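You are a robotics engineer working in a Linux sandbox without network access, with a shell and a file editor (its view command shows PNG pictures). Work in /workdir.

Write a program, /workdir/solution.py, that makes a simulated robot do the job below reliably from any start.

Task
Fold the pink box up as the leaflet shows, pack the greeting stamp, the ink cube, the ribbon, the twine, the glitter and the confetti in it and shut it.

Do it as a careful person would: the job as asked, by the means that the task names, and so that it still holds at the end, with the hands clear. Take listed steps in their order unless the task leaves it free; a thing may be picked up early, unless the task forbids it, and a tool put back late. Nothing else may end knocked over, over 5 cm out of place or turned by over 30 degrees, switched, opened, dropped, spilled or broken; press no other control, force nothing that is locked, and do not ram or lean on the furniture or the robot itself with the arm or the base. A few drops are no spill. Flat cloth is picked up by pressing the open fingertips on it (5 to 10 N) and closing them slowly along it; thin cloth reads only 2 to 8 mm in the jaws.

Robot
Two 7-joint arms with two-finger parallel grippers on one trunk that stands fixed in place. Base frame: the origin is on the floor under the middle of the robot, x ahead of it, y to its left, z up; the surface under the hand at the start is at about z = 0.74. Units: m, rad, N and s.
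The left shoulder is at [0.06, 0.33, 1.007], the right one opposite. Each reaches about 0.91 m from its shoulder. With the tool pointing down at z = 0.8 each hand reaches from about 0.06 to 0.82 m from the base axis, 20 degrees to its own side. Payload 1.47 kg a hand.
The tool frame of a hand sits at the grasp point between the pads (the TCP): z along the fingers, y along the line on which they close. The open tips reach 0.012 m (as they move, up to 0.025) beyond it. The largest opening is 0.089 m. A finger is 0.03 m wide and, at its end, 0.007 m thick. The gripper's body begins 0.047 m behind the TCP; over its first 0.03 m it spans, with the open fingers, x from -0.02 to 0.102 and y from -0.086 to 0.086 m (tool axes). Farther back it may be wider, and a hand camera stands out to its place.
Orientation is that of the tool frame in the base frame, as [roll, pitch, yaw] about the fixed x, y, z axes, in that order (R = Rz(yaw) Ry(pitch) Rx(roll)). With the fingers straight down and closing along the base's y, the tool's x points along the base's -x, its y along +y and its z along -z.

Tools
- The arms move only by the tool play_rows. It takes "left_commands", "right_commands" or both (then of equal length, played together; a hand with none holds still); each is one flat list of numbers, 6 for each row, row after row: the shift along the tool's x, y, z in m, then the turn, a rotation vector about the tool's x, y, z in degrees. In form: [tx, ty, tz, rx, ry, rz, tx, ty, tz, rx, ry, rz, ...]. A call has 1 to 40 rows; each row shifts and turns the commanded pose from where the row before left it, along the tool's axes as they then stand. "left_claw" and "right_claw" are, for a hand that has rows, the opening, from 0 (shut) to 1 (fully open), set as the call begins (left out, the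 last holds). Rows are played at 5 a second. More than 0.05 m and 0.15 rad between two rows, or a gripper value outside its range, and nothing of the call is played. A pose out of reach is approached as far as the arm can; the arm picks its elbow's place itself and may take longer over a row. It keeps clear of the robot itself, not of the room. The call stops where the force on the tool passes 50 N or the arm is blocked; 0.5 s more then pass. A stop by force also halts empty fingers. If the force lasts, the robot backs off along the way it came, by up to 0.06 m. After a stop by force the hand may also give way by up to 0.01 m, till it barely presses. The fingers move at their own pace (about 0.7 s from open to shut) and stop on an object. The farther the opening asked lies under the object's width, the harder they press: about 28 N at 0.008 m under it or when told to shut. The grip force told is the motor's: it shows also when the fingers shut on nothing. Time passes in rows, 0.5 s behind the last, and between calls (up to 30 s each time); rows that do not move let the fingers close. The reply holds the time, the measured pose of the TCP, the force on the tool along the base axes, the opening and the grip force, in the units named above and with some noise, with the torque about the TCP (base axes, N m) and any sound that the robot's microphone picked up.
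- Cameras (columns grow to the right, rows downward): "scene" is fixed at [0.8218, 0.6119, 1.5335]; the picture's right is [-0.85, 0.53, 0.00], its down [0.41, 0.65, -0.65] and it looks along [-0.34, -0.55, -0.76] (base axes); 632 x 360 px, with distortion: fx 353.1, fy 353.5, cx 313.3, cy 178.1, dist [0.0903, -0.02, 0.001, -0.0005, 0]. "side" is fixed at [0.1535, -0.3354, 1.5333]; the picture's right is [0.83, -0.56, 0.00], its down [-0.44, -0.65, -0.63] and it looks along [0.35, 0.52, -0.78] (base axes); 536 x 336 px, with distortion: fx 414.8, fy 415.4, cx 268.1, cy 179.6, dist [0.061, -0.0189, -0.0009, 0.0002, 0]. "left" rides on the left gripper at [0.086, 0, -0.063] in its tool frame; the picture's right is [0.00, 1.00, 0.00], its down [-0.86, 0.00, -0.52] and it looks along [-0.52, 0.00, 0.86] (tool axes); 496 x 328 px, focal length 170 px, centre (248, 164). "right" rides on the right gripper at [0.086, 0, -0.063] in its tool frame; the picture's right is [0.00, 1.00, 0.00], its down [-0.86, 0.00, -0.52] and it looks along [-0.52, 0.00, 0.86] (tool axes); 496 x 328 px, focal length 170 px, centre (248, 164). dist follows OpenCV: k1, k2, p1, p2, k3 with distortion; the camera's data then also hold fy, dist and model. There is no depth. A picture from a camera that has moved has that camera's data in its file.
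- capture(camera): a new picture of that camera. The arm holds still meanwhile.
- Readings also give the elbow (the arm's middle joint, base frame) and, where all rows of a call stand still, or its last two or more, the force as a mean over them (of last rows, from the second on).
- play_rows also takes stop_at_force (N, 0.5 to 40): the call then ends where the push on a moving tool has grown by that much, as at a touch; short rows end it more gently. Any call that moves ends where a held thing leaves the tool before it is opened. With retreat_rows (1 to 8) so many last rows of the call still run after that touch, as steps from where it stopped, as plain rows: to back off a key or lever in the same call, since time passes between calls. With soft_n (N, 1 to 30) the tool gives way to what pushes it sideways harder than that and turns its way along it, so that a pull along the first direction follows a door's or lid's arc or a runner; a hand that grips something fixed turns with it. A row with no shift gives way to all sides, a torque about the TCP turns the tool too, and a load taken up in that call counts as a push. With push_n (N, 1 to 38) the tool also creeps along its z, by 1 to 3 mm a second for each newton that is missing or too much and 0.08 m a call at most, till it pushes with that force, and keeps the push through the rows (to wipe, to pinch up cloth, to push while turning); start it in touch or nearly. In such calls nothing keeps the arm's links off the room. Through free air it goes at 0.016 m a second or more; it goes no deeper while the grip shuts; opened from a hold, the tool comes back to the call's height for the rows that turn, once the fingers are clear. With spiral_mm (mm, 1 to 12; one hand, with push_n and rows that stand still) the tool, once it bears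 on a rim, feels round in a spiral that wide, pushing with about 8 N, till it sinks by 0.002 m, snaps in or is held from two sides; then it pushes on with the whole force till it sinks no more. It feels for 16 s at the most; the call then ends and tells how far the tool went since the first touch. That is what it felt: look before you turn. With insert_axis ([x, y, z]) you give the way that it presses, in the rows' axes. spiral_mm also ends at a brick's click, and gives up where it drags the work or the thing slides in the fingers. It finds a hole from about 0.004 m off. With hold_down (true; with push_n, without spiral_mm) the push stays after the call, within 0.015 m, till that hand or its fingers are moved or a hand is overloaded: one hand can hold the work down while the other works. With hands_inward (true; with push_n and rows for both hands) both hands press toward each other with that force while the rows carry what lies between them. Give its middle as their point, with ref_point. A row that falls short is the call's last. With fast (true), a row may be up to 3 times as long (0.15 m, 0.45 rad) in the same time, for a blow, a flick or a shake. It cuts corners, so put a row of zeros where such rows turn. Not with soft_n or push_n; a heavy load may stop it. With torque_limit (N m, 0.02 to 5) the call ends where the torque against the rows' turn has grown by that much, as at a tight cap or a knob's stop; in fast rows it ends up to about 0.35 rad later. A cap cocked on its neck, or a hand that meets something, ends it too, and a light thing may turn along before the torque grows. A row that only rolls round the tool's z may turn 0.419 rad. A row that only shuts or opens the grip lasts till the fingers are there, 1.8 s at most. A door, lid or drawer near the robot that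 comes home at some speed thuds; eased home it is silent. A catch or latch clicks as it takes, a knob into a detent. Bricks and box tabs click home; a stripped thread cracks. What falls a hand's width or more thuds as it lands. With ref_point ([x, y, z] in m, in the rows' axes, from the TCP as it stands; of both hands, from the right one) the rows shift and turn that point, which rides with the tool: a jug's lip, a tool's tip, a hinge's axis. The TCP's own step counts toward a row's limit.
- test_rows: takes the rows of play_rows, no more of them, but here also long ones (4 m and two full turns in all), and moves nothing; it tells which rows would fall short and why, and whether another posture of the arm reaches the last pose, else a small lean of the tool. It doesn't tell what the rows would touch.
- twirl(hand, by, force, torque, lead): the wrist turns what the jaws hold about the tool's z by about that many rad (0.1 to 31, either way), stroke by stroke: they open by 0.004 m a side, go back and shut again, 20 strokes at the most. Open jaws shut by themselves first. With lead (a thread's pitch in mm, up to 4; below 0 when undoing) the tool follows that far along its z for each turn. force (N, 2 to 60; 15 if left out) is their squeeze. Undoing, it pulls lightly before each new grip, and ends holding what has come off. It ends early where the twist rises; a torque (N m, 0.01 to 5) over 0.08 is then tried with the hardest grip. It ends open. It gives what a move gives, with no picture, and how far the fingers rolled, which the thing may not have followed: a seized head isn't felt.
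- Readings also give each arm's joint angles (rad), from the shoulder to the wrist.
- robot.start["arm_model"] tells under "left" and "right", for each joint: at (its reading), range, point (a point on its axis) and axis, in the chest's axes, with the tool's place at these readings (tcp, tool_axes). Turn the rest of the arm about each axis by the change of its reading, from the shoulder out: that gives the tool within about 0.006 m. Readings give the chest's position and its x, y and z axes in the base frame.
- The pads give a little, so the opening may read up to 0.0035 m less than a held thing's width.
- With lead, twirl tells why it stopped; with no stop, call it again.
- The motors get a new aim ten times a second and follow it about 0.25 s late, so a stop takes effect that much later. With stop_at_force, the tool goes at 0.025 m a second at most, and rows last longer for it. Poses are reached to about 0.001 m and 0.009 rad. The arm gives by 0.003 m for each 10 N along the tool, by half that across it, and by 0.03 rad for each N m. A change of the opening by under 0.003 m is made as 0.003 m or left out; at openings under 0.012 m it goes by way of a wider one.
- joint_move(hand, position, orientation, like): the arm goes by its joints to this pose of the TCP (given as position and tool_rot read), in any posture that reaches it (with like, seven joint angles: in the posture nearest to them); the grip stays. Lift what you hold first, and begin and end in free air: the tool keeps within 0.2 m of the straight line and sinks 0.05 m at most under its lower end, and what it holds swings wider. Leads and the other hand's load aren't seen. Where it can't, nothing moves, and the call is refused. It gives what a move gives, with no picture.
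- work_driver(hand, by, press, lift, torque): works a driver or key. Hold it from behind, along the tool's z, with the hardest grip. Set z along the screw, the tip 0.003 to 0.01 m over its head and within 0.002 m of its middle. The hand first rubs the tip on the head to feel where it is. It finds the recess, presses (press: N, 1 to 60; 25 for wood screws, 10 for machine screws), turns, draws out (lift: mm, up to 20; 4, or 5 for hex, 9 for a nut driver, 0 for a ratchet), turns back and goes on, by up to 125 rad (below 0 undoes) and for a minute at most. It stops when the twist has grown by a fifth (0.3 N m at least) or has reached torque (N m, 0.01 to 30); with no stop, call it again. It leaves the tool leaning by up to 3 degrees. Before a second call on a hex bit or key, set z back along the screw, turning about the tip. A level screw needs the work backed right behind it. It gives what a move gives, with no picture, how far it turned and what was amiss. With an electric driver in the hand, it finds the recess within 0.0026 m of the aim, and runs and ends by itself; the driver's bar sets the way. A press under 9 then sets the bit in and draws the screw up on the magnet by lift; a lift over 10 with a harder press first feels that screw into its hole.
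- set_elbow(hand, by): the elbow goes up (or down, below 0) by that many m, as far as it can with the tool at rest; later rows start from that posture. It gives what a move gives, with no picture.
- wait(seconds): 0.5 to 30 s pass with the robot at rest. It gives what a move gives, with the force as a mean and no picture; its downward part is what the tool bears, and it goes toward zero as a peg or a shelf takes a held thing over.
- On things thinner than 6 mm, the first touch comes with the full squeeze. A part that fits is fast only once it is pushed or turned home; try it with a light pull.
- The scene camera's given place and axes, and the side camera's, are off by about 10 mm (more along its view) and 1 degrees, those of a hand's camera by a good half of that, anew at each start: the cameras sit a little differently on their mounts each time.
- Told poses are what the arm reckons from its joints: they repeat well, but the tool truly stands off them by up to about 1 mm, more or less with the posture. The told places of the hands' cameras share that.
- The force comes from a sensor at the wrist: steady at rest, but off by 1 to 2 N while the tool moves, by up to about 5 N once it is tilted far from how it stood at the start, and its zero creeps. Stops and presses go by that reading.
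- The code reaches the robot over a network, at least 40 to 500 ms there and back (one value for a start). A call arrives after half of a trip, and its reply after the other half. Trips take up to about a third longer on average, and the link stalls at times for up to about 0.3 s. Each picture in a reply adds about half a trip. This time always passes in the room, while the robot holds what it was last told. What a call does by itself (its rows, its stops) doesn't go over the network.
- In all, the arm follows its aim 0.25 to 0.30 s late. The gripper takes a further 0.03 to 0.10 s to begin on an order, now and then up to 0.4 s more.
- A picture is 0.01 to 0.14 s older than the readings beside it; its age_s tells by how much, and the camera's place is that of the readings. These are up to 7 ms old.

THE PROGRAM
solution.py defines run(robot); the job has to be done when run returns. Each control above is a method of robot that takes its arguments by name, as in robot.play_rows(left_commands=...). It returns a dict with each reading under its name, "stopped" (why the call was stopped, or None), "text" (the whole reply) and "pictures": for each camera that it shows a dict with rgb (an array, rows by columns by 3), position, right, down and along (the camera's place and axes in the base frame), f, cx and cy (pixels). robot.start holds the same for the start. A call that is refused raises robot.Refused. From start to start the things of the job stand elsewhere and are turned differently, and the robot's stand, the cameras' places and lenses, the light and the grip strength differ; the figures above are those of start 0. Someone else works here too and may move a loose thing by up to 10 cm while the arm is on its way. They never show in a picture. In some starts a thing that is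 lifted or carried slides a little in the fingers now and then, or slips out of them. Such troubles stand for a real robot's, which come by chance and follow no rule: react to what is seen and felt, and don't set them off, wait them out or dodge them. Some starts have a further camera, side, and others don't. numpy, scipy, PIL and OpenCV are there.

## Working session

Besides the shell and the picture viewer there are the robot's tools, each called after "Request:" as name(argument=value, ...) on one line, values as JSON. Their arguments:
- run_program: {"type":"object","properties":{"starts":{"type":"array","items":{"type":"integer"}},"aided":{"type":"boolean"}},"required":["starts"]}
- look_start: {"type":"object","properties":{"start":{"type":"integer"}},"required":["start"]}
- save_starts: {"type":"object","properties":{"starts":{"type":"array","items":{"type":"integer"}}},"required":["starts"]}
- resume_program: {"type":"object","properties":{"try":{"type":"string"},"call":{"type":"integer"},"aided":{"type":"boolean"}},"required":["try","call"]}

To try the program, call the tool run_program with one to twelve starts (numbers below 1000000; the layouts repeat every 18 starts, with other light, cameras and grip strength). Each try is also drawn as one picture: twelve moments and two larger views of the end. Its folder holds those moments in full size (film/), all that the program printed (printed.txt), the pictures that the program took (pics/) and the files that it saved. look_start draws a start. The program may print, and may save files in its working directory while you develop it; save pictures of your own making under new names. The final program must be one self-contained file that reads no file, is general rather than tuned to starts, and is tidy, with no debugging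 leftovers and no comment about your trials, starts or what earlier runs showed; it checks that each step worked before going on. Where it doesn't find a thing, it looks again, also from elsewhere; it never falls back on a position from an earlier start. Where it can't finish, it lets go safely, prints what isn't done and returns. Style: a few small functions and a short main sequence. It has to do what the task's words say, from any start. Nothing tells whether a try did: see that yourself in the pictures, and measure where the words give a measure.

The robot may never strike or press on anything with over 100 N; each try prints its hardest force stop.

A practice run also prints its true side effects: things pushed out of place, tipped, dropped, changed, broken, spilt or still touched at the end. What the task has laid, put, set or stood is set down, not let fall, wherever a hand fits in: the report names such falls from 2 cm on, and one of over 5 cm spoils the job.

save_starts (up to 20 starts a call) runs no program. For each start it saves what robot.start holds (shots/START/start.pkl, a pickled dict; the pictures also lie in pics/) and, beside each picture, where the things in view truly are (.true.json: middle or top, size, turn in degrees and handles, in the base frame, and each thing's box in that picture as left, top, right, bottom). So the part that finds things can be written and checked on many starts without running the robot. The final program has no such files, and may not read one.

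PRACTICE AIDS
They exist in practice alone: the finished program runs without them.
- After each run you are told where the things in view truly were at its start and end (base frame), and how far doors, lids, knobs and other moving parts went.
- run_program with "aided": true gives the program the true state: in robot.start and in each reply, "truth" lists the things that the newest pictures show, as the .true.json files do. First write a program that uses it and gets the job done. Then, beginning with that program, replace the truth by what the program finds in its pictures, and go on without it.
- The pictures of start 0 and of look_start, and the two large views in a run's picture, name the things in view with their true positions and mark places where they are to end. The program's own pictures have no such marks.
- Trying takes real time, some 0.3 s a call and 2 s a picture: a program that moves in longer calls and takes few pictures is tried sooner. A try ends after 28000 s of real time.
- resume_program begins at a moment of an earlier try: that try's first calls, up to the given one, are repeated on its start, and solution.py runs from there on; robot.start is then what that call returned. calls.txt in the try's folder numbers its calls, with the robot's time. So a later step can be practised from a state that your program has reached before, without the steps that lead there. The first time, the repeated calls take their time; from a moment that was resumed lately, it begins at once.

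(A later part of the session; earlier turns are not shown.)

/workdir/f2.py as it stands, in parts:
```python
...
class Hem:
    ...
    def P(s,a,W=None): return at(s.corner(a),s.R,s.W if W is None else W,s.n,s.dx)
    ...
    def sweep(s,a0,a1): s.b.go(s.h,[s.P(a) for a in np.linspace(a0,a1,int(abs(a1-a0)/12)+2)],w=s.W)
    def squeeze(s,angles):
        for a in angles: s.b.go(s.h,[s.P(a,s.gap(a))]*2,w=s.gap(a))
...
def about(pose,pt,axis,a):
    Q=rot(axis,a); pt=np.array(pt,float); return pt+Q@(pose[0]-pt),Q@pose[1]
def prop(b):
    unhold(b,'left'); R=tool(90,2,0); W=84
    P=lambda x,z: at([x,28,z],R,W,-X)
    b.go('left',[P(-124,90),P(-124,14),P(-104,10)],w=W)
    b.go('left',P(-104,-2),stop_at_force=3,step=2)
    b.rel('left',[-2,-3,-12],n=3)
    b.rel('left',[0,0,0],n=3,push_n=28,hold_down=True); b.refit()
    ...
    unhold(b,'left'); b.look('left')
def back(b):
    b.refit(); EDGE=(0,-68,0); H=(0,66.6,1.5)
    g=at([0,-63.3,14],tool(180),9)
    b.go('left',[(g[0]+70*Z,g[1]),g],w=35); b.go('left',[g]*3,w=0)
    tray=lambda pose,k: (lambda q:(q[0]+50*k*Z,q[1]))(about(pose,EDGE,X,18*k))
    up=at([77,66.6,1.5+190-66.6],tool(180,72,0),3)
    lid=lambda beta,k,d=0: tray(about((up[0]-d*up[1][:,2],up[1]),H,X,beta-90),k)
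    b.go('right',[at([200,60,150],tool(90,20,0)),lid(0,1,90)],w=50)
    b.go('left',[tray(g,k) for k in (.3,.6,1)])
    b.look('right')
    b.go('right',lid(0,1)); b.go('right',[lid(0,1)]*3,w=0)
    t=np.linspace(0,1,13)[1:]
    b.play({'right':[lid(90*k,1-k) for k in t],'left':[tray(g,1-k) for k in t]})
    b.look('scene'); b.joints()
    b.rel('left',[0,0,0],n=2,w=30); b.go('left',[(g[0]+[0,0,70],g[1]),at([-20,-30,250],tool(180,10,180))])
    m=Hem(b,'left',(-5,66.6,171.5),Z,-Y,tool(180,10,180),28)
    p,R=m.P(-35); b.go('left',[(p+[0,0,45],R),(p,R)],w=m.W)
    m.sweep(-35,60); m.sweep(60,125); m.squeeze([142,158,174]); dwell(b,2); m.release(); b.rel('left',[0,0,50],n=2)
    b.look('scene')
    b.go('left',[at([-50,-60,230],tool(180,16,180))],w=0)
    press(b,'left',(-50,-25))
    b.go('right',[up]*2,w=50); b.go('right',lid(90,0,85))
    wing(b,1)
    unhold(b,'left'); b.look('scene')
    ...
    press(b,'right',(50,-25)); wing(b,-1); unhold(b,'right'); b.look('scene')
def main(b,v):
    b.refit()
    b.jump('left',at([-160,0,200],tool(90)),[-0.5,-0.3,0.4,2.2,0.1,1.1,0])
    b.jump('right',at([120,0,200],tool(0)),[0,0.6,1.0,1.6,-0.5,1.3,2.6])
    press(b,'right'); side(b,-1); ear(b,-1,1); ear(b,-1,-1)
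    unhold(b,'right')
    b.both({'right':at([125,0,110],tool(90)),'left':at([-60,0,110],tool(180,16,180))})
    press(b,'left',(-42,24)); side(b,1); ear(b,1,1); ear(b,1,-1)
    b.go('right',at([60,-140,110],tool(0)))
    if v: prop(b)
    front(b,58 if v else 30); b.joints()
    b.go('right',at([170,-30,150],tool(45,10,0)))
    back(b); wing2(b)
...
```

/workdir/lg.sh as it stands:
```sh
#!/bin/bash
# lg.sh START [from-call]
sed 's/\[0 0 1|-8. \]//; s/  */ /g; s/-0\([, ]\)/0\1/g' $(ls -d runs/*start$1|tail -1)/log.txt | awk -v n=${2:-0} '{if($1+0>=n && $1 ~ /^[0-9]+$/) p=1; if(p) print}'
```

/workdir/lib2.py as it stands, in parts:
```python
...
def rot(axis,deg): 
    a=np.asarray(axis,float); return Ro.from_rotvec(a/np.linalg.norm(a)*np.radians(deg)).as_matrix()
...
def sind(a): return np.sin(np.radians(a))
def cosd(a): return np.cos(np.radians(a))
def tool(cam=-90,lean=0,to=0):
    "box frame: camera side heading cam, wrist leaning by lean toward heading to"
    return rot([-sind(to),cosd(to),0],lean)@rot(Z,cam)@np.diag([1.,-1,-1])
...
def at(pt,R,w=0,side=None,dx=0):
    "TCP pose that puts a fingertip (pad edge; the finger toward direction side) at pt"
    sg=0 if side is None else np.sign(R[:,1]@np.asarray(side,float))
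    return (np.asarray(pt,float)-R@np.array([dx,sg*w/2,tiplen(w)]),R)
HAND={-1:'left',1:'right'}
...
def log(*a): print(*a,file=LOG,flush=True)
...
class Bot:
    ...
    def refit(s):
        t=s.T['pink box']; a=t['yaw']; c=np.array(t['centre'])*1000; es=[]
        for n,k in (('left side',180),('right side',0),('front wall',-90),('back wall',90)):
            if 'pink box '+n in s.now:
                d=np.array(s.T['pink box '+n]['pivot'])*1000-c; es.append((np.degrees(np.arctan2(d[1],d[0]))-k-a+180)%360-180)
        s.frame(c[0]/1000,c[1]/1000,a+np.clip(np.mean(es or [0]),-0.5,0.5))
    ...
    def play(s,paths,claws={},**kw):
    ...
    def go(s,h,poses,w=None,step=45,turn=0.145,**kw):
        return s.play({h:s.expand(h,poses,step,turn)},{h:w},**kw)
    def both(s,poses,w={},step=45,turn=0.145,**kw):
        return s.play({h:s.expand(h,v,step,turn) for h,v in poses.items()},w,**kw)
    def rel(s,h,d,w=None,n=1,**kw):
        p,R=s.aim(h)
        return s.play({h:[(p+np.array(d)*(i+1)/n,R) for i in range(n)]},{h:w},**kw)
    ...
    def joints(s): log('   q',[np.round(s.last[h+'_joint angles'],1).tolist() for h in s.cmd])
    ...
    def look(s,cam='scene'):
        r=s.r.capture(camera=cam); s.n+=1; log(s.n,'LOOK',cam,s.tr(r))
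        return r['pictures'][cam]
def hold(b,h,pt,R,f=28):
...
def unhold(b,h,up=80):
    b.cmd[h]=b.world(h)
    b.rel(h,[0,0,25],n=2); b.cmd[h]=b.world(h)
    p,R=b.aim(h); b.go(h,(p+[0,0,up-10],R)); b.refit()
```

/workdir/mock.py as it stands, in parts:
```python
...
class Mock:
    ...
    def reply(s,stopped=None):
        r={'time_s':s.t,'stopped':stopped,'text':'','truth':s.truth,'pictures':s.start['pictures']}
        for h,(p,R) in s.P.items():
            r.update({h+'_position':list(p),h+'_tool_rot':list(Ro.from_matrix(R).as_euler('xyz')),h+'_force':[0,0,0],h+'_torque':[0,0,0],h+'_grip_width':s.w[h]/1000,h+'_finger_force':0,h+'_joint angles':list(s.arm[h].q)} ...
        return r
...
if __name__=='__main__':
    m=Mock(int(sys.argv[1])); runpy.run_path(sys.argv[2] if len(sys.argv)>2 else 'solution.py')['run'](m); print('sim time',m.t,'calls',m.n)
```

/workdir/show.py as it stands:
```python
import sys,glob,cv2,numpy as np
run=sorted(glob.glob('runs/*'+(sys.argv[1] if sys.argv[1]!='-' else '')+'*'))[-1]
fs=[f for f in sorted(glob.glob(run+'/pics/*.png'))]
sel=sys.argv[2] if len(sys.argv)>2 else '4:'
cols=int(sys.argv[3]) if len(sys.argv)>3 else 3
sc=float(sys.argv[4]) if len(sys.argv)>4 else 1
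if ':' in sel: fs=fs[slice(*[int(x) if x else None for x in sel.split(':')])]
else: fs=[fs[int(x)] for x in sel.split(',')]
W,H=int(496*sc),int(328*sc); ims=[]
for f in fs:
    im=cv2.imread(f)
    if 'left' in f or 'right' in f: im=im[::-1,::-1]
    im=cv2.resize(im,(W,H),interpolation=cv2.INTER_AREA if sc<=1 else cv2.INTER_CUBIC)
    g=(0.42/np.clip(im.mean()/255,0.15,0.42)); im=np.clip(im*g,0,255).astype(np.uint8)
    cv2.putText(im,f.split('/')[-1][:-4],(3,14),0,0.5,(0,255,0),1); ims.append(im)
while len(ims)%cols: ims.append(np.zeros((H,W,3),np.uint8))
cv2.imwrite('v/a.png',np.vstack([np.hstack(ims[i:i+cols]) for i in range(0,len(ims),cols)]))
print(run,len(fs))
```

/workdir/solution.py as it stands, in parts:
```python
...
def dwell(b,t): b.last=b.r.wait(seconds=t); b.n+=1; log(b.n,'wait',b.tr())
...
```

```bash
cd /workdir && ./lg.sh 40 50 | head -18; ./lg.sh 22 58 | head -8; ./lg.sh 22 93 | head -20
```

```text
50 R 96,86,8 F0,0,0 w49 [-2 1 1|-88 ] lbe=91 lfe=91 ls=75 rbe=92 rs=74 
51 R 95,86,78 F0,0,0 w49 [-2 1 1|-88 ] lbe=91 lfe=90 ls=75 rbe=92 rs=74 
52 R 158,-106,8 F0,0,0 w49 [-2 1 1|-88 ] lbe=91 lfe=90 ls=75 rbe=92 rs=74 
53 R 93,-57,8 F0,-1,0 w49 [-2 1 1|-88 ] lbe=91 lfe=90 ls=75 rfe=122 rs=83 
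54 R 90,-49,8 F2,-2,1 w24 [-2 1 1|-88 ] lbe=91 lfe=90 ls=75 rbe=92 rfe=142 rs=89 
55 R 93,-43,9 F1,-1,0 w18 [-2 1 1|-88 ] lbe=91 lfe=90 ls=75 rbe=92 rfe=155 rs=89 
56 R 98,-41,8 F2,-2,0 w8 [-2 1 1|-88 ] lbe=91 lfe=90 ls=75 rbe=92 rfe=172 rs=89 
57 R 91,-46,8 F0,0,0 w22 [-2 1 1|-88 ] lbe=91 lfe=90 ls=75 rbe=92 rfe=148 rs=89 
58 R 95,-86,8 F0,0,0 w49 [-2 1 1|-88 ] lbe=91 lfe=90 ls=75 rfe=91 rs=75 
59 R 96,-86,79 F0,0,0 w49 [-2 1 1|-88 ] lbe=91 lfe=90 ls=75 rbe=92 rfe=91 rs=75 
60 R 60,-140,112 F0,0,0 w49 [-2 1 1|-88 ] lbe=91 lfe=90 ls=75 rbe=92 rfe=91 
61 R 29,-140,8 F0,0,0 w62 [-2 1 1|-88 ] lbe=91 lfe=90 ls=75 rfe=91 
62 R 29,-141,2 e-1,0,4 F0,0,0 w62 [-2 2 1|-88 ] lbe=91 lfe=90 ls=75 rfe=91 STOP 
63 R 30,-133,2 e0,-6,0 F3,-8,4 w64 [-2 2 1|-88 ] lbe=91 lfe=90 ls=75 rfe=91 
z0 -1.0 F 8.3 d -9.8
64 R 31,-124,34 e1,-5,-1 F2,-7,1 w64 [-2 4 1|-87 ] fw=9 iw=9 lbe=91 lfe=90 ls=75 rfe=91 wt=10 
65 R 30,-83,80 F0,0,0 w62 [-2 4 1|-87 ] lbe=91 lfe=90 ls=75 rfe=91 
66 R 31,-37,85 F0,0,0 w62 [-2 4 1|-87 ] lbe=91 lfe=90 ls=75 rfe=91 rs=75 
58 R 95,-86,8 F0,0,0 w48 [-1 1 1|-88 ] lbe=92 lfe=90 ls=75 rfe=90 rs=74 
59 R 95,-86,78 F0,0,0 w48 [-1 1 1|-88 ] lbe=92 lfe=90 ls=75 rbe=94 rfe=90 rs=74 
60 R 60,-140,111 F0,1,0 w48 [-1 1 1|-88 ] lbe=92 lfe=90 ls=75 rbe=94 rfe=90 
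61 L -43,18,16 e0,-7,-15 F0,1,0 w0 [-1 -1 1|-88 ] lbe=92 lfe=90 ls=75 rbe=94 rfe=90 
62 L -42,18,87 F0,0,0 w0 [-1 -1 1|-88 ] lbe=92 lfe=90 ls=75 rfe=90 
63 L -62,29,9 F-1,0,0 w84 [10 1 1|-88 ] lbe=92 lfe=90 ls=78 rfe=90 
64 L -63,29,4 e-1,1,8 F-1,0,1 w84 [11 1 1|-88 ] lbe=92 lfe=90 ls=76 rfe=90 STOP 
65 L -59,29,0 e5,3,7 F5,0,12 w86 [9 1 1|-88 ] lbe=92 lfe=90 ls=81 rfe=90 
93 R 169,-30,149 F0,0,0 w30 lbe=91 lfe=89 ls=75 rbe=94 rfe=87 rs=73 
94 L 1,-63,14 F0,0,0 w35 lfe=89 ls=75 rbe=94 rfe=87 rs=73 
95 L 0,-63,14 F0,0,0 w0 lfe=89 ls=75 rbe=94 rfe=87 rs=73 
96 R 163,204,141 F1,0,0 w50 lfe=89 ls=75 rbe=94 rfe=87 rs=73 
97 L 0,-68,65 F0,-1,0 w0 lfe=89 ls=75 rfe=87 rs=73 
98 LOOK right lfe=89 ls=75 rfe=87 rs=73
99 R 79,178,132 F1,0,0 w50 lfe=89 ls=75 rfe=87 rs=73 
100 R 76,177,132 F1,1,0 w0 lfe=89 ls=75 rfe=87 rs=73 
101 R 77,66,126 F1,1,0 w0 lfe=89 ls=75 rbe=94 rfe=87 rs=73 
101 L 0,-63,14 F0,0,0 w0 lfe=89 ls=75 rbe=94 rfe=87 rs=73 
102 LOOK scene lfe=89 ls=75 rbe=94 rfe=87 rs=73
 q [[-0.2, 0.1, 0.6, 2.6, -0.1, 0.5, 2.1], [-0.6, 1.3, 1.3, 2.0, 0.3, 0.3, -1.8]]
103 L 0,-63,14 F0,0,0 w30 lfe=89 ls=75 rbe=94 rfe=87 rs=73 
104 L -20,-30,249 F0,0,0 w30 lbe=91 rbe=94 rfe=87 rs=73 
105 L 10,110,196 F0,0,0 w39 lbe=91 rbe=94 rfe=87 rs=73 
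106 L 10,70,190 F0,0,0 w39 lbe=91 rbe=94 rfe=87 rs=73 
107 L 9,62,159 F0,0,0 w39 lbe=91 ls=75 rbe=94 rfe=87 rs=73 
108 L 10,59,153 F0,0,0 w20 lbe=91 ls=75 rbe=94 rfe=87 rs=73 
109 L 10,62,149 F0,0,0 w13 lbe=91 ls=75 rbe=94 rfe=87 rs=73 
110 L 10,65,146 F0,0,0 w6 lbe=91 ls=75 rbe=94 rfe=87 rs=73 
```

View /workdir/runs/016_start40/film.png

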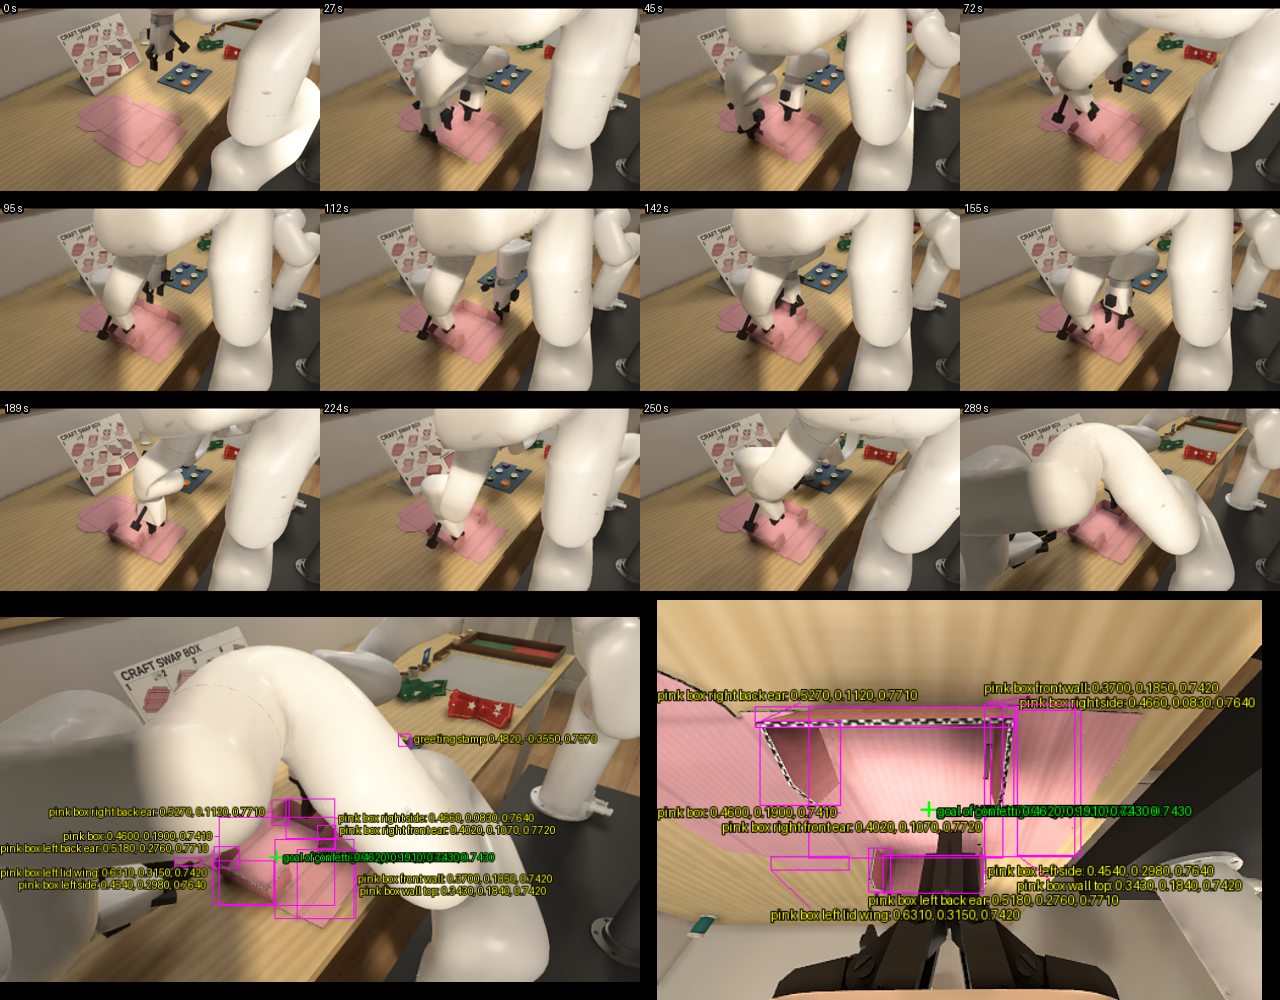

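```bash
cd /workdir && sed -n 58,63p runs/016_start40/calls.txt | cut -c1-200
python3 - <<'E'
s=open('/workdir/f2.py').read()
i=s.index('def prop(b):'); j=s.index('def back(b):')
new='''def tip_forward(b):
    R=tool(90,20,90); G={HAND[s]:at([s*101.5,25,16],R,3) for s in (-1,1)}
    b.both({h:[(G[h][0]+70*Z,R),G[h]] for h in G},w={h:46 for h in G})
    b.both({h:[G[h]]*3 for h in G},w={h:0 for h in G})
    mv=lambda g,a: (lambda q:(q[0]+Z*2*min(a/10,1),q[1]))(about(g,(0,-66.6,1.5),X,a))
    b.play({h:[mv(G[h],a) for a in np.linspace(0,55,10)[1:]] for h in G}); b.joints()
    b.look('scene')
    b.play({h:[mv(G[h],a) for a in np.linspace(55,0,10)[1:]] for h in G})
    return G
def front(b,x=30):
    h='right'; R=tool(0,12,0)
    m=Hem(b,h,(x,-63.3,50),Z,Y,R,34,4.8)
    push=lambda y,z: at([x,y-7,z],R,m.W,Y,-15)
    b.go(h,[push(-185,110),push(-185,12)],w=m.W)
    b.go(h,[push(-160,12),push(-145,20),push(-125,42),push(-100,66),push(-80,80),m.P(0)],step=12)
    b.look('scene')
    m.sweep(0,30); m.sweep(30,60); m.sweep(60,90); b.look('scene'); m.sweep(90,125); b.look('scene')
    m.squeeze([142,158,170,180])
    b.go(h,[m.P(180,9.6)]*3,w=0)
    b.rel(h,[0,0,0],n=2,w=30); b.rel(h,[0,0,90],n=3); b.look(h)
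'''
s=s[:i]+new+s[j:]
i=s.index('def main(b,v):')
s=s[:i]
open('/workdir/f3.py','w').write(s)
E
cat > m.py <<'E'
def run(robot):
    b=Bot(robot,59)
    try:
        b.refit(); unhold(b,'left')
        b.go('left',at([-101,0,110],tool(90,10,90)))
        G=tip_forward(b)
        b.rel('right',[0,0,0],n=2,w=46); b.rel('right',[0,0,80],n=2)
        b.rel('left',[0,0,0],n=4,push_n=15,hold_down=True,insert_axis=[float(v) for v in G['left'][1].T@-Z])
        b.refit(); b.go('right',at([60,-200,130],tool(0)))
        front(b,15)
        b.look('left')
    except Abort: log('ABORT')
E
cat lib2.py f3.py m.py > solution.py
cat > mm.py <<'E'
# mock with preset poses for resumed runs
import sys,runpy,numpy as np
from mock import *
m=Mock(int(sys.argv[1])); g=runpy.run_path('solution.py')
b=g['Bot'](m); b.refit(); at,tool=g['at'],g['tool']
exec(sys.argv[2])
m.start=m.reply(); m.n=0; m.t=0; g['run'](m); print('sim time',m.t,'calls',m.n)
E
python3 mm.py 40 "b.jump('left',at([-42,24,5],tool(180,16,180)),[-0.8,-0.4,0.7,2.3,0.3,1.1,1.4]); b.jump('right',at([120,-86,80],tool(90)),[-0.3,0.7,1.0,1.8,-0.6,1.2,1.0])"; grep ' q ' log.txt
```

```text
58 123.3 s play_rows
59 124.6 s play_rows
60 127.8 s play_rows
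61 129.6 s play_rows
62 131.5 s play_rows
63 133.3 s play_rows
   joint_move left [-0.6  0.3  0.7  2.4  0.1  0.4  1.6] err 0
   joint_move right [-0.1  0.6  1.1  2.  -0.7  1.   1.3] err 0
sim time 41.4 calls 30
   q [[-0.6, 0.3, 0.7, 2.4, 0.1, 0.4, 1.6], [1.3, -0.8, -0.7, 2.2, -0.5, 1.6, -2.4]]
   q [[-0.6, 0.3, 0.7, 2.4, 0.1, 0.4, 1.6], [-0.1, 0.6, 1.1, 2.0, -0.7, 1.0, 1.3]]
   q [[0.2, -0.2, 0.3, 3.0, 0.8, -0.3, -0.4], [0.3, 0.4, 0.8, 2.1, -1.3, 0.8, 1.9]]
```

Request:
resume_program(try="016_start40", call=59, aided=true)

```text
start 40: the program ran to its end; ended at 185 s after 30 calls; force stops 0; side effects: swap box inner is still touched; swap box left side is still touched; picture: runs/017_start40/film.png
truly, at the start (base frame, m): pink box middle [0.463, 0.192, 0.741], turned -88.0 degrees; greeting stamp middle [0.482, -0.355, 0.757], turned 9.0 degrees; pink box inside top [0.465, 0.192, 0.743], turned -88.0 degrees; ink cube middle [0.571, -0.346, 0.757], turned -5.0 degrees; ribbon middle [0.472, -0.178, 0.757], turned -6.0 degrees; twine middle [0.564, -0.173, 0.757], turned 12.0 degrees; glitter middle [0.474, -0.268, 0.757], turned 10.0 degrees; confetti middle [0.566, -0.263, 0.757], turned -4.0 degrees; pink box right side middle [0.468, 0.067, 0.741], turned to 0.0 degrees (shut 90.0, open 0.0); pink box right front ear middle [0.375, 0.064, 0.741], turned to -0.0 degrees (shut 90.0, open 0.0); pink box right back ear middle [0.557, 0.07, 0.741], turned to 0.0 degrees (shut 90.0, open 0.0); pink box front wall middle [0.373, 0.189, 0.741], turned to -0.0 degrees (shut 90.0, open 0.0); pink box back wall middle [0.554, 0.195, 0.741], turned to -0.0 degrees (shut 90.0, open 0.0); pink box wall top middle [0.346, 0.188, 0.741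], turned to -0.0 degrees (shut 90.0, open 0.0); pink box right lid wing middle [0.645, 0.084, 0.741], turned to 0.0 degrees (shut 90.0, open 0.0); pink box inner wall middle [0.32, 0.187, 0.741], turned to -0.0 degrees (shut 90.0, open 0.0)
truly, at the end (base frame, m): pink box middle [0.467, 0.192, 0.741], turned -87.0 degrees; greeting stamp middle [0.482, -0.355, 0.757], turned 9.0 degrees; pink box inside top [0.468, 0.193, 0.743], turned -87.0 degrees; ink cube middle [0.571, -0.346, 0.757], turned -5.0 degrees; ribbon middle [0.472, -0.178, 0.757], turned -6.0 degrees; twine middle [0.564, -0.173, 0.757], turned 12.0 degrees; glitter middle [0.474, -0.268, 0.757], turned 10.0 degrees; confetti middle [0.566, -0.263, 0.757], turned -4.0 degrees; pink box left side middle [0.461, 0.294, 0.765], turned to 89.7 degrees (shut 90.0, open 0.0); pink box inner wall middle [0.382, 0.188, 0.812], turned to 1.7 degrees (shut 90.0, open 0.0); pink box left back ear middle [0.526, 0.271, 0.765], turned to 90.5 degrees (shut 90.0, open 0.0); pink box wall top middle [0.378, 0.188, 0.786], turned to 37.2 degrees (shut 90.0, open 0.0); pink box front wall middle [0.389, 0.188, 0.762], turned to 60.3 degrees (shut 90.0, open 0.0); pink box left front ear middle [0.4, 0.261, 0.765], turned to 90.6 degrees (shut 90.0, open 0.0); pink box right front ear middle [0.408, 0.11, 0.772], turned to 90.8 degrees (shut 90.0, open 0.0); pink box back wall middle [0.557, 0.197, 0.742], turned to 0.2 degrees (shut 90.0, open 0.0)
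truly, parts that move: pink box right side turns from 90 (shut) to 0 (open) degrees: 0 at the start, 0 to 132.8 on the way, 74.7 at the end; pink box right front ear turns from 90 (shut) to 0 (open) degrees: -0 at the start, -0 to 171.5 on the way, 90.8 at the end; pink box right back ear turns from 90 (shut) to 0 (open) degrees: 0 at the start, -0.1 to 172 on the way, 91.4 at the end; pink box front wall turns from 90 (shut) to 0 (open) degrees: -0 at the start, -0 to 91.3 on the way, 60.3 at the end; pink box back wall turns from 90 (shut) to 0 (open) degrees: -0 at the start, -1 to 0.4 on the way, 0.2 at the end; pink box wall top turns from 90 (shut) to 0 (open) degrees: -0 at the start, -0 to 63.1 on the way, 37.2 at the end; pink box right lid wing turns from 90 (shut) to 0 (open) degrees: 0 at the start, 0 to 0.2 on the way, 0.2 at the end; pink box inner wall turns from 90 (shut) to 0 (open) degrees: -0 at the start, -0 to 13.3 on the way, 1.7 at the end
```

```bash
cd /workdir && ./lg.sh 40 | cut -c1-170; python3 show.py start40 0: 3 1
```

```text
60 L -42,17,17 e0,-7,-15 F0,0,0 w0 [0 -1 1|-87 ] lbe=91 lfe=90 ls=75 rbe=92 rfe=91 rs=75 
61 L -42,18,87 F0,0,0 w0 [0 -1 1|-87 ] lbe=91 lfe=90 ls=75 rfe=91 rs=75 
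62 L -101,1,110 F0,0,0 w0 lbe=91 lfe=90 ls=75 rfe=91 rs=75 
63 L -100,26,17 F0,0,1 w46 lbe=91 lfe=90 ls=75 rbe=92 rfe=91 rs=75 
63 R 101,26,16 F0,-1,0 w46 lbe=91 lfe=90 ls=75 rbe=92 rfe=91 rs=75 
64 L -102,25,16 F-3,0,0 w3 [0 0 2|-88 ] lbe=90 lfe=90 ls=90 rbe=92 rfe=91 rs=90 
64 R 102,26,15 F3,-1,0 w3 [0 0 2|-88 ] lbe=90 lfe=90 ls=90 rbe=92 rfe=91 rs=90 
65 L -103,-26,87 F-2,-1,3 w3 [-1 -29 58|-88 54] lbe=90 lfe=89 ls=91 rbe=92 rfe=90 rs=89 
65 R 101,-27,86 F1,1,0 w3 [-1 -29 58|-88 54] lbe=90 lfe=89 ls=91 rbe=92 rfe=90 rs=89 
 q [[-0.2, -0.3, 0.5, 3.1, 0.2, -0.2, 0.1], [0.1, 0.5, 0.9, 2.1, -1.4, 0.8, 1.9]]
66 LOOK scene [-1 -29 58|-88 54] lbe=90 lfe=89 ls=90 rbe=92 rfe=90 rs=89
67 L -102,25,17 F-2,-2,4 w3 [-1 -1 2|-87 ] lbe=90 lfe=89 ls=90 rbe=91 rfe=90 rs=90 
67 R 102,25,15 F3,-1,5 w3 [-1 -1 2|-87 ] lbe=90 lfe=89 ls=90 rbe=91 rfe=90 rs=90 
68 R 101,25,16 F0,-1,0 w46 [0 0 2|-87 ] lbe=90 lfe=89 ls=90 rbe=91 rfe=90 rs=75 
69 R 101,25,96 F-1,-1,-1 w46 [0 0 2|-87 ] lbe=90 lfe=89 ls=90 rbe=91 rfe=90 rs=75 
70 L -101,25,17 F0,-4,15 w3 [1 1 1|-87 ] lbe=90 lfe=89 ls=90 rbe=91 rfe=90 rs=75 
71 R 60,-200,132 F0,0,0 w46 [-1 0 1|-87 ] fw=23 iw=1 lbe=90 lfe=89 ls=90 wt=1 
72 R 29,-217,9 F0,0,1 w52 [-1 0 1|-87 ] fw=23 iw=1 lbe=90 lfe=89 ls=90 wt=1 
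73 R 0,-101,86 F0,-2,0 w52 [-2 7 4|-86 1] fw=86 iw=4 lbe=90 lfe=90 ls=91 rfe=90 wt=5 
74 LOOK scene [-2 6 3|-86 1] fw=86 iw=4 lbe=90 lfe=90 ls=91 rfe=90 wt=5
75 R 0,-84,85 F1,-3,1 w52 [-2 6 2|-86 ] fw=91 iw=9 lbe=90 lfe=92 ls=90 rfe=92 wt=10 
76 R -2,-68,77 e-2,1,3 F0,-3,4 w53 [-2 6 1|-86 ] fw=91 iw=13 lbe=90 lfe=107 ls=90 rfe=94 wt=15 
77 R -2,-58,63 e-2,1,4 F0,-3,5 w54 [-2 6 1|-86 ] fw=91 iw=13 lbe=90 lfe=108 ls=90 rfe=97 wt=26 
78 LOOK scene [-2 6 1|-86 ] fw=91 iw=13 lbe=90 lfe=108 ls=90 rfe=97 wt=26
79 R -2,-56,43 e-2,2,5 F1,-1,6 w55 [-2 6 1|-86 ] fw=91 iw=12 lbe=90 lfe=107 ls=90 rfe=102 wt=41 
80 LOOK scene [-2 6 1|-86 ] fw=91 iw=12 lbe=90 lfe=107 ls=90 rfe=102 wt=41
81 R -2,-50,37 e-2,4,7 F1,-1,10 w38 [-2 6 1|-86 ] fw=89 iw=13 lbe=90 lfe=91 ls=90 rfe=101 wt=48 
82 R -2,-51,37 e-2,6,12 F4,-1,18 w38 [-2 6 1|-86 ] fw=87 iw=13 lbe=90 lfe=91 ls=90 rfe=100 wt=50 
83 R -2,-54,35 e-2,6,13 F5,-1,18 w38 [-2 6 1|-86 ] fw=84 iw=13 lbe=90 lfe=91 ls=90 rfe=98 wt=56 
84 R -2,-58,33 e-2,5,13 F4,-2,19 w38 [-2 6 1|-86 ] fw=80 iw=13 lbe=90 lfe=91 ls=90 rfe=95 wt=62 
85 R -2,-58,33 e-2,5,13 F5,-3,19 w38 [-2 6 1|-87 ] fw=78 iw=13 lbe=90 lfe=91 ls=90 rfe=94 wt=63 
86 R -2,-58,35 e-2,5,16 F0,0,3 w37 [-2 5 1|-87 ] fw=81 iw=10 lbe=90 lfe=91 ls=90 rfe=95 wt=61 
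87 R 0,-63,85 e0,1,-24 F0,-1,0 w27 [-1 5 1|-87 ] fw=62 iw=2 lbe=90 lfe=91 ls=90 rfe=91 wt=38 STOP stopped in row 3 (right hand): the held thing left the tool; the command
88 LOOK right [-1 5 1|-87 ] fw=60 iw=2 lbe=90 lfe=91 ls=90 rfe=91 wt=37
89 LOOK left [-1 5 1|-87 ] fw=60 iw=2 lbe=90 lfe=91 ls=90 rfe=91 wt=37
runs/017_start40 6
```

View /workdir/v/a.png

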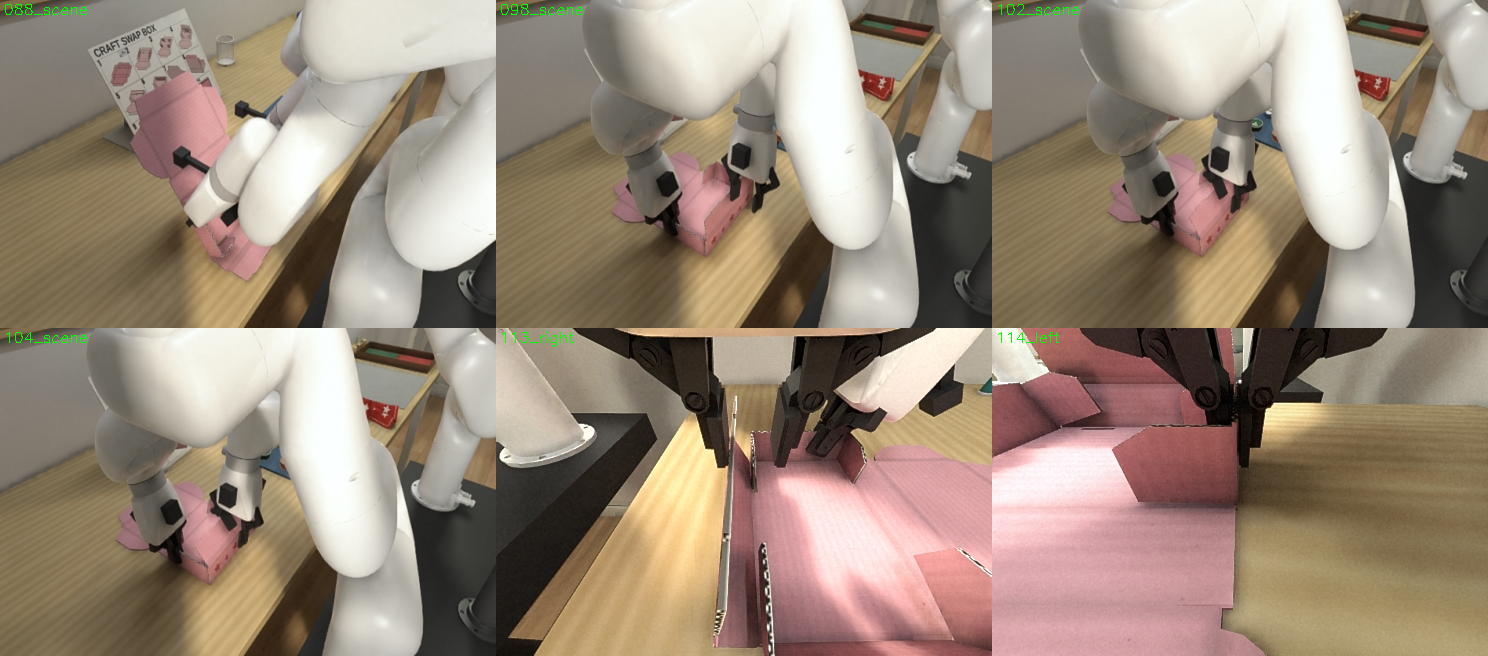

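```bash
cd /workdir && python3 - <<'E'
import cv2,numpy as np,glob
r='runs/017_start40/pics/'
ims=[cv2.resize(cv2.imread(r+n)[160:300,200:370],None,fx=3,fy=3,interpolation=cv2.INTER_CUBIC) for n in ('098_scene.png','102_scene.png','104_scene.png')]
cv2.imwrite('v/a.png',np.hstack(ims))
E
ls runs/017_start40/film; cat runs/017_start40/calls.txt | tail -20 | tr '\n' ';'
```

```text
00_0s.png
01_21s.png
02_34s.png
03_52s.png
04_72s.png
05_89s.png
06_101s.png
07_119s.png
08_137s.png
09_155s.png
10_163s.png
11_185s.png
70 144.9 s play_rows;71 148.1 s play_rows;72 150.2 s play_rows;73 154.5 s play_rows;74 154.9 s capture;75 156.7 s play_rows;76 158.4 s play_rows;77 160.1 s play_rows;78 160.5 s capture;79 162.8 s play_rows;80 163.2 s capture;81 164.7 s play_rows;82 165.9 s play_rows;83 167.2 s play_rows;84 168.5 s play_rows;85 174.8 s play_rows;86 181.8 s play_rows;87 183.4 s play_rows;88 183.8 s capture;89 184.2 s capture;
```

View /workdir/v/a.png

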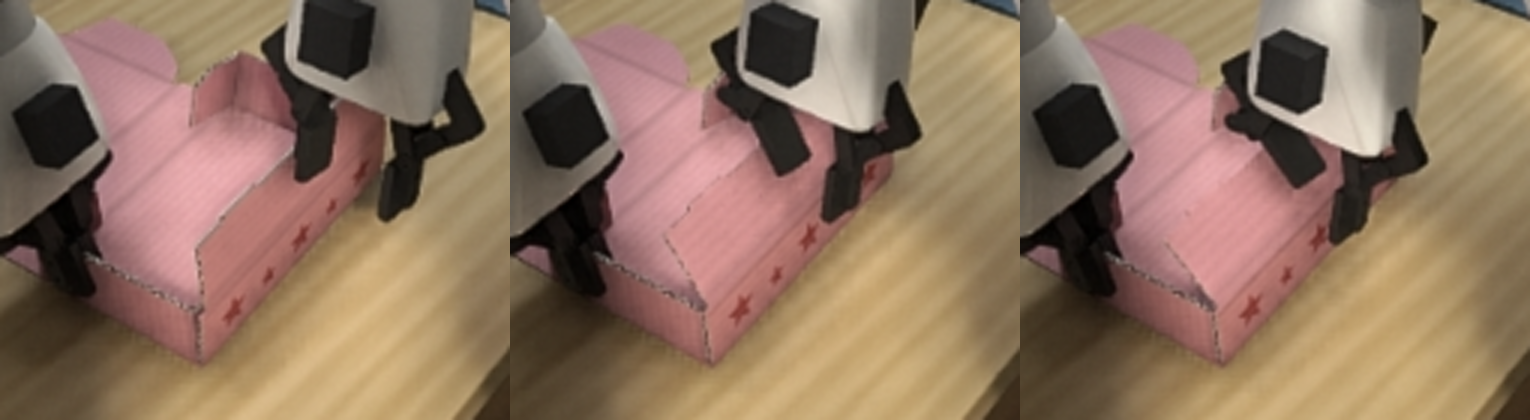

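```bash
cd /workdir
python3 - <<'E'
s=open('/workdir/f3.py').read()
i=s.index('def tip_forward(b):'); j=s.index('def back(b):')
new='''def tip_forward(b):
    R=tool(90,20,90); G={HAND[s]:at([s*101.5,25,10.5],R,3) for s in (-1,1)}
    b.both({h:[(G[h][0]+70*Z,R),G[h]] for h in G},w={h:46 for h in G})
    b.both({h:[G[h]]*3 for h in G},w={h:0 for h in G})
    mv=lambda g,a: (lambda q:(q[0]+Z*2*min(a/10,1),q[1]))(about(g,(0,-66.6,1.5),X,a))
    b.play({h:[mv(G[h],a) for a in [*np.linspace(0,50,9)[1:],50,50,50,*np.linspace(50,0,9)[1:]]] for h in G})
    return G
def front(b,x=15):
    h='right'; T=lambda lam: rot(X,lam)@tool(0,12,0); R=T(15)
    push=lambda y,z: at([x,y-7,z],R,0,None,-15)
    def fold(a,lam=15,r=38):
        k=1.5+7*abs(cosd(a+lam)); return at([x,-66.6+r*sind(a)-k*cosd(a),48.7+r*cosd(a)+k*sind(a)],R,0,None,-15)
    b.go(h,[push(-180,90),push(-180,10)],w=0)
    b.go(h,[push(-162,10),push(-140,36),push(-120,56),push(-95,76),fold(0)],step=12)
    b.go(h,[fold(a) for a in range(0,61,10)])
    b.go(h,[fold(a) for a in range(70,91,10)])
    b.go(h,[fold(a) for a in range(100,121,10)]); dwell(b,2); b.look('scene')
    b.go(h,[fold(a) for a in range(110,-1,-22)]+[push(-85,100)])
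    def pincer(zo,lam,W,y=-68.1): return at([x,y,zo],T(lam),W,-Y,-15)
    b.go(h,[pincer(70,32,50,-110),pincer(38,32,50,-100)],w=50)
    b.go(h,pincer(39,32,50),step=8); b.look('scene')
    b.go(h,[pincer(36,18,46)],w=46,step=5,turn=0.07)
    b.go(h,[pincer(30,10,42)],w=42,step=5,turn=0.07)
    b.go(h,[pincer(23,4,36)],w=36,step=5,turn=0.07); b.look('scene')
    b.go(h,[pincer(18,0,27)]*2,w=27)
    b.go(h,[pincer(14,0,17)]*2,w=17)
    b.go(h,[pincer(13,0,9.6)]*3,w=0)
    b.rel(h,[0,0,0],n=2,w=30); b.rel(h,[0,0,90],n=3); b.look(h)
'''
s=s[:i]+new+s[j:]
open('/workdir/f3.py','w').write(s)
E
cat > m.py <<'E'
def run(robot):
    b=Bot(robot,62)
    try:
        b.refit()
        G=tip_forward(b)
        b.rel('right',[0,0,0],n=2,w=46); b.rel('right',[0,0,80],n=2)
        b.rel('left',[0,0,-6],n=4,push_n=22,hold_down=True,insert_axis=[float(v) for v in G['left'][1].T@-Z])
        b.refit(); b.go('right',at([60,-200,130],tool(0)))
        front(b,15)
        b.look('left')
    except Abort: log('ABORT')
E
cat lib2.py f3.py m.py > solution.py
python3 mm.py 40 "b.jump('left',at([-101,0,110],tool(90,10,90)),[-0.5,-0.3,0.4,2.2,0.1,1.1,0]); b.jump('right',at([120,-86,80],tool(90)),[-0.3,0.7,1.0,1.8,-0.6,1.2,1.0])"
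```

```text
   joint_move left [-0.4  0.   0.5  2.3 -0.   1.   0.1] err 0
   joint_move right [-0.1  0.6  1.1  2.  -0.7  1.   1.3] err 0
sim time 42.250000000000014 calls 29
```

Request:
resume_program(try="017_start40", call=62, aided=true)

```text
start 40: the program ran to its end; ended at 183 s after 29 calls; force stops 0; side effects: swap box left side is still touched; picture: runs/018_start40/film.png
truly, at the start (base frame, m): pink box middle [0.463, 0.192, 0.741], turned -88.0 degrees; greeting stamp middle [0.482, -0.355, 0.757], turned 9.0 degrees; pink box inside top [0.465, 0.192, 0.743], turned -88.0 degrees; ink cube middle [0.571, -0.346, 0.757], turned -5.0 degrees; ribbon middle [0.472, -0.178, 0.757], turned -6.0 degrees; twine middle [0.564, -0.173, 0.757], turned 12.0 degrees; glitter middle [0.474, -0.268, 0.757], turned 10.0 degrees; confetti middle [0.566, -0.263, 0.757], turned -4.0 degrees; pink box right side middle [0.468, 0.067, 0.741], turned to 0.0 degrees (shut 90.0, open 0.0); pink box right front ear middle [0.375, 0.064, 0.741], turned to -0.0 degrees (shut 90.0, open 0.0); pink box right back ear middle [0.557, 0.07, 0.741], turned to 0.0 degrees (shut 90.0, open 0.0); pink box front wall middle [0.373, 0.189, 0.741], turned to -0.0 degrees (shut 90.0, open 0.0); pink box back wall middle [0.554, 0.195, 0.741], turned to -0.0 degrees (shut 90.0, open 0.0); pink box wall top middle [0.346, 0.188, 0.741], turned to -0.0 degrees (shut 90.0, open 0.0); pink box right lid wing middle [0.645, 0.084, 0.741], turned to 0.0 degrees (shut 90.0, open 0.0); pink box inner wall middle [0.32, 0.187, 0.741], turned to -0.0 degrees (shut 90.0, open 0.0)
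truly, at the end (base frame, m): pink box middle [0.468, 0.191, 0.741], turned -86.0 degrees; greeting stamp middle [0.482, -0.355, 0.757], turned 9.0 degrees; pink box inside top [0.47, 0.192, 0.743], turned -86.0 degrees; ink cube middle [0.571, -0.346, 0.757], turned -5.0 degrees; ribbon middle [0.472, -0.178, 0.757], turned -6.0 degrees; twine middle [0.564, -0.173, 0.757], turned 12.0 degrees; glitter middle [0.474, -0.268, 0.757], turned 10.0 degrees; confetti middle [0.566, -0.263, 0.757], turned -4.0 degrees; pink box left side middle [0.462, 0.293, 0.765], turned to 90.2 degrees (shut 90.0, open 0.0); pink box left back ear middle [0.527, 0.27, 0.765], turned to 90.5 degrees (shut 90.0, open 0.0); pink box inner wall middle [0.374, 0.185, 0.808], turned to -0.1 degrees (shut 90.0, open 0.0); pink box wall top middle [0.373, 0.185, 0.782], turned to 40.2 degrees (shut 90.0, open 0.0); pink box left front ear middle [0.401, 0.26, 0.765], turned to 90.6 degrees (shut 90.0, open 0.0); pink box right front ear middle [0.411, 0.108, 0.772], turned to 90.8 degrees (shut 90.0, open 0.0); pink box front wall middle [0.387, 0.186, 0.76], turned to 52.0 degrees (shut 90.0, open 0.0); pink box back wall middle [0.559, 0.197, 0.742], turned to 0.2 degrees (shut 90.0, open 0.0)
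truly, parts that move: pink box right side turns from 90 (shut) to 0 (open) degrees: 0 at the start, 0 to 91.7 on the way, 74.6 at the end; pink box right front ear turns from 90 (shut) to 0 (open) degrees: -0 at the start, -0 to 115.6 on the way, 90.8 at the end; pink box right back ear turns from 90 (shut) to 0 (open) degrees: 0 at the start, 0 to 91.5 on the way, 91.4 at the end; pink box front wall turns from 90 (shut) to 0 (open) degrees: -0 at the start, -0 to 91.6 on the way, 52 at the end; pink box back wall turns from 90 (shut) to 0 (open) degrees: -0 at the start, -0.1 to 0.7 on the way, 0.2 at the end; pink box wall top turns from 90 (shut) to 0 (open) degrees: -0 at the start, -0 to 84.3 on the way, 40.2 at the end; pink box right lid wing turns from 90 (shut) to 0 (open) degrees: 0 at the start, 0 to 0.2 on the way, 0.2 at the end; pink box inner wall turns from 90 (shut) to 0 (open) degrees: -0 at the start, -4 to 12.7 on the way, -0.1 at the end
```

```bash
cd /workdir && ./lg.sh 40 | cut -c1-200; python3 show.py start40 0: 3 1
```

```text
63 L -101,25,12 F0,0,0 w46 lbe=91 lfe=90 ls=75 rbe=92 rfe=91 rs=75 
63 R 102,26,12 F-1,-1,0 w46 lbe=91 lfe=90 ls=75 rbe=92 rfe=91 rs=75 
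64 L -102,24,11 F-1,0,0 w3 [-1 0 2|-87 ] lbe=90 lfe=90 ls=90 rbe=92 rfe=91 rs=90 
64 R 102,26,10 F1,0,0 w3 [-1 0 2|-87 ] lbe=90 lfe=90 ls=90 rbe=92 rfe=91 rs=90 
65 L -102,25,11 F-1,1,0 w3 [0 1 3|-87 1] lbe=90 lfe=89 ls=90 rbe=91 rfe=90 rs=89 
65 R 102,26,11 F1,-2,0 w3 [0 1 3|-87 1] lbe=90 lfe=89 ls=90 rbe=91 rfe=90 rs=89 
66 R 101,25,12 F0,-1,0 w46 [0 0 2|-87 ] lbe=90 lfe=89 ls=90 rbe=91 rfe=90 rs=75 
67 R 102,25,92 F0,-1,-1 w46 [0 0 2|-87 ] lbe=90 lfe=89 ls=90 rbe=91 rfe=90 rs=75 
68 L -101,26,11 e1,1,6 F-1,-8,26 w3 [1 2 1|-87 ] lbe=90 lfe=89 ls=90 rbe=91 rfe=90 rs=75 
69 R 60,-200,132 F0,0,0 w46 [0 1 1|-87 ] fw=18 iw=1 lbe=90 lfe=89 ls=90 wt=1 
70 R 30,-186,8 F0,0,0 w0 [0 1 1|-87 ] fw=18 iw=1 lbe=90 lfe=89 ls=90 rfe=90 wt=1 
71 R 30,-74,85 F0,-2,-1 w0 [0 3 4|-87 2] fw=86 iw=5 lbe=90 lfe=90 ls=92 rfe=90 wt=5 
72 R 29,-36,70 e-1,-2,2 F1,-6,3 w0 [0 5 1|-86 ] fw=92 iw=13 lbe=90 lfe=117 ls=90 rfe=103 rs=76 wt=42 
73 R 28,-28,56 e-2,0,7 F2,-4,7 w0 [0 5 1|-86 ] fw=92 iw=12 lbe=90 lfe=117 ls=90 rfe=114 rs=86 wt=74 
74 R 27,-27,51 e-3,3,18 F7,-7,23 w0 [0 5 1|-86 ] fw=92 iw=13 lbe=90 lfe=114 ls=90 rfe=116 rs=91 wt=82 
75 wait [0 6 1|-86 ] fw=92 iw=13 lbe=90 lfe=114 ls=91 rfe=116 rs=92 wt=84
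76 LOOK scene [0 6 1|-86 ] fw=92 iw=13 lbe=90 lfe=114 ls=91 rfe=116 rs=92 wt=84
77 R 30,-91,97 F0,0,0 w0 [0 5 1|-86 ] fw=52 iw=2 lbe=90 lfe=91 ls=90 rfe=91 wt=47 
78 R 29,-77,50 F0,1,0 w50 [0 5 1|-86 ] fw=52 iw=2 lbe=90 lfe=91 ls=90 rfe=91 wt=47 
79 R 29,-47,53 e0,-2,3 F2,-4,4 w52 [0 5 1|-86 ] fw=79 lbe=90 lfe=91 ls=90 rfe=91 rs=75 wt=38 
80 LOOK scene [0 5 1|-86 ] fw=79 lbe=90 lfe=91 ls=90 rfe=91 rs=75 wt=38
81 R 29,-45,44 e0,-2,3 a5 F0,-2,1 w44 [0 5 1|-86 ] fw=82 iw=-1 lbe=90 lfe=91 ls=90 rfe=91 rs=75 wt=36 STOP stopped in row 3 (right hand): the held thing left the tool; the commanded pose is now the me
82 R 29,-47,33 e0,0,2 F0,-2,3 w42 [0 5 1|-86 ] fw=78 lbe=90 lfe=91 ls=90 rfe=91 rs=75 wt=40 
83 R 29,-49,30 e0,1,9 F5,-4,13 w38 [0 5 1|-86 ] fw=80 lbe=90 lfe=91 ls=90 rfe=91 rs=75 wt=42 
84 LOOK scene [0 5 1|-86 ] fw=80 lbe=90 lfe=91 ls=90 rfe=91 rs=75 wt=43
85 R 29,-51,30 e0,3,15 F9,-5,24 w31 [0 5 1|-86 ] fw=82 iw=-1 lbe=90 lfe=91 ls=90 rfe=91 rs=75 wt=41 
86 R 30,-56,31 e0,4,20 F12,-7,32 w23 [0 5 1|-86 ] fw=83 iw=-2 lbe=90 lfe=91 ls=90 rfe=91 rs=75 wt=36 
87 R 30,-56,33 e0,7,23 F11,-5,34 w20 [0 6 1|-86 ] fw=86 iw=-4 lbe=90 lfe=91 ls=90 rfe=91 rs=75 wt=30 
88 R 31,-57,34 e1,6,24 a2 F1,-2,0 w30 [0 6 2|-86 ] fw=76 iw=-1 lbe=90 lfe=91 ls=90 rfe=91 rs=75 wt=36 
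89 R 30,-64,100 F0,-1,0 w30 [0 5 1|-86 ] fw=52 lbe=90 lfe=91 ls=90 rfe=91 wt=40 
90 LOOK right [0 5 1|-86 ] fw=52 lbe=90 lfe=91 ls=90 rfe=91 wt=40
91 LOOK left [0 5 1|-86 ] fw=52 lbe=90 lfe=91 ls=90 rfe=91 wt=40
runs/018_start40 5
```

```bash
cd /workdir && grep -H -E "(ls|rs|side)[=: ]+1(3[5-9]|4|5)" runs/*/log.txt runs/*/printed.txt | cut -c1-260 | head -20
```

```text
runs/011_start22/log.txt:[-1 0 1|-88 ] rs=135
runs/012_start22/log.txt:26 R 37,1,33  F4,-0,1 w73 [0 0 1|-88 ] ls=49 rbe=-1 rfe=-1 rs=135  
runs/009_start11/printed.txt:   tip [30.2 31.9] F [ 3.7 -1. ] box[0 4 1] -75  lbe=-1 lfe=-1 ls=135
runs/009_start11/printed.txt:   tip [35.7 23.7] F [ 14.1 -13.5] box[0 4 1] -75  lbe=-28 lfe=-28 ls=147
```

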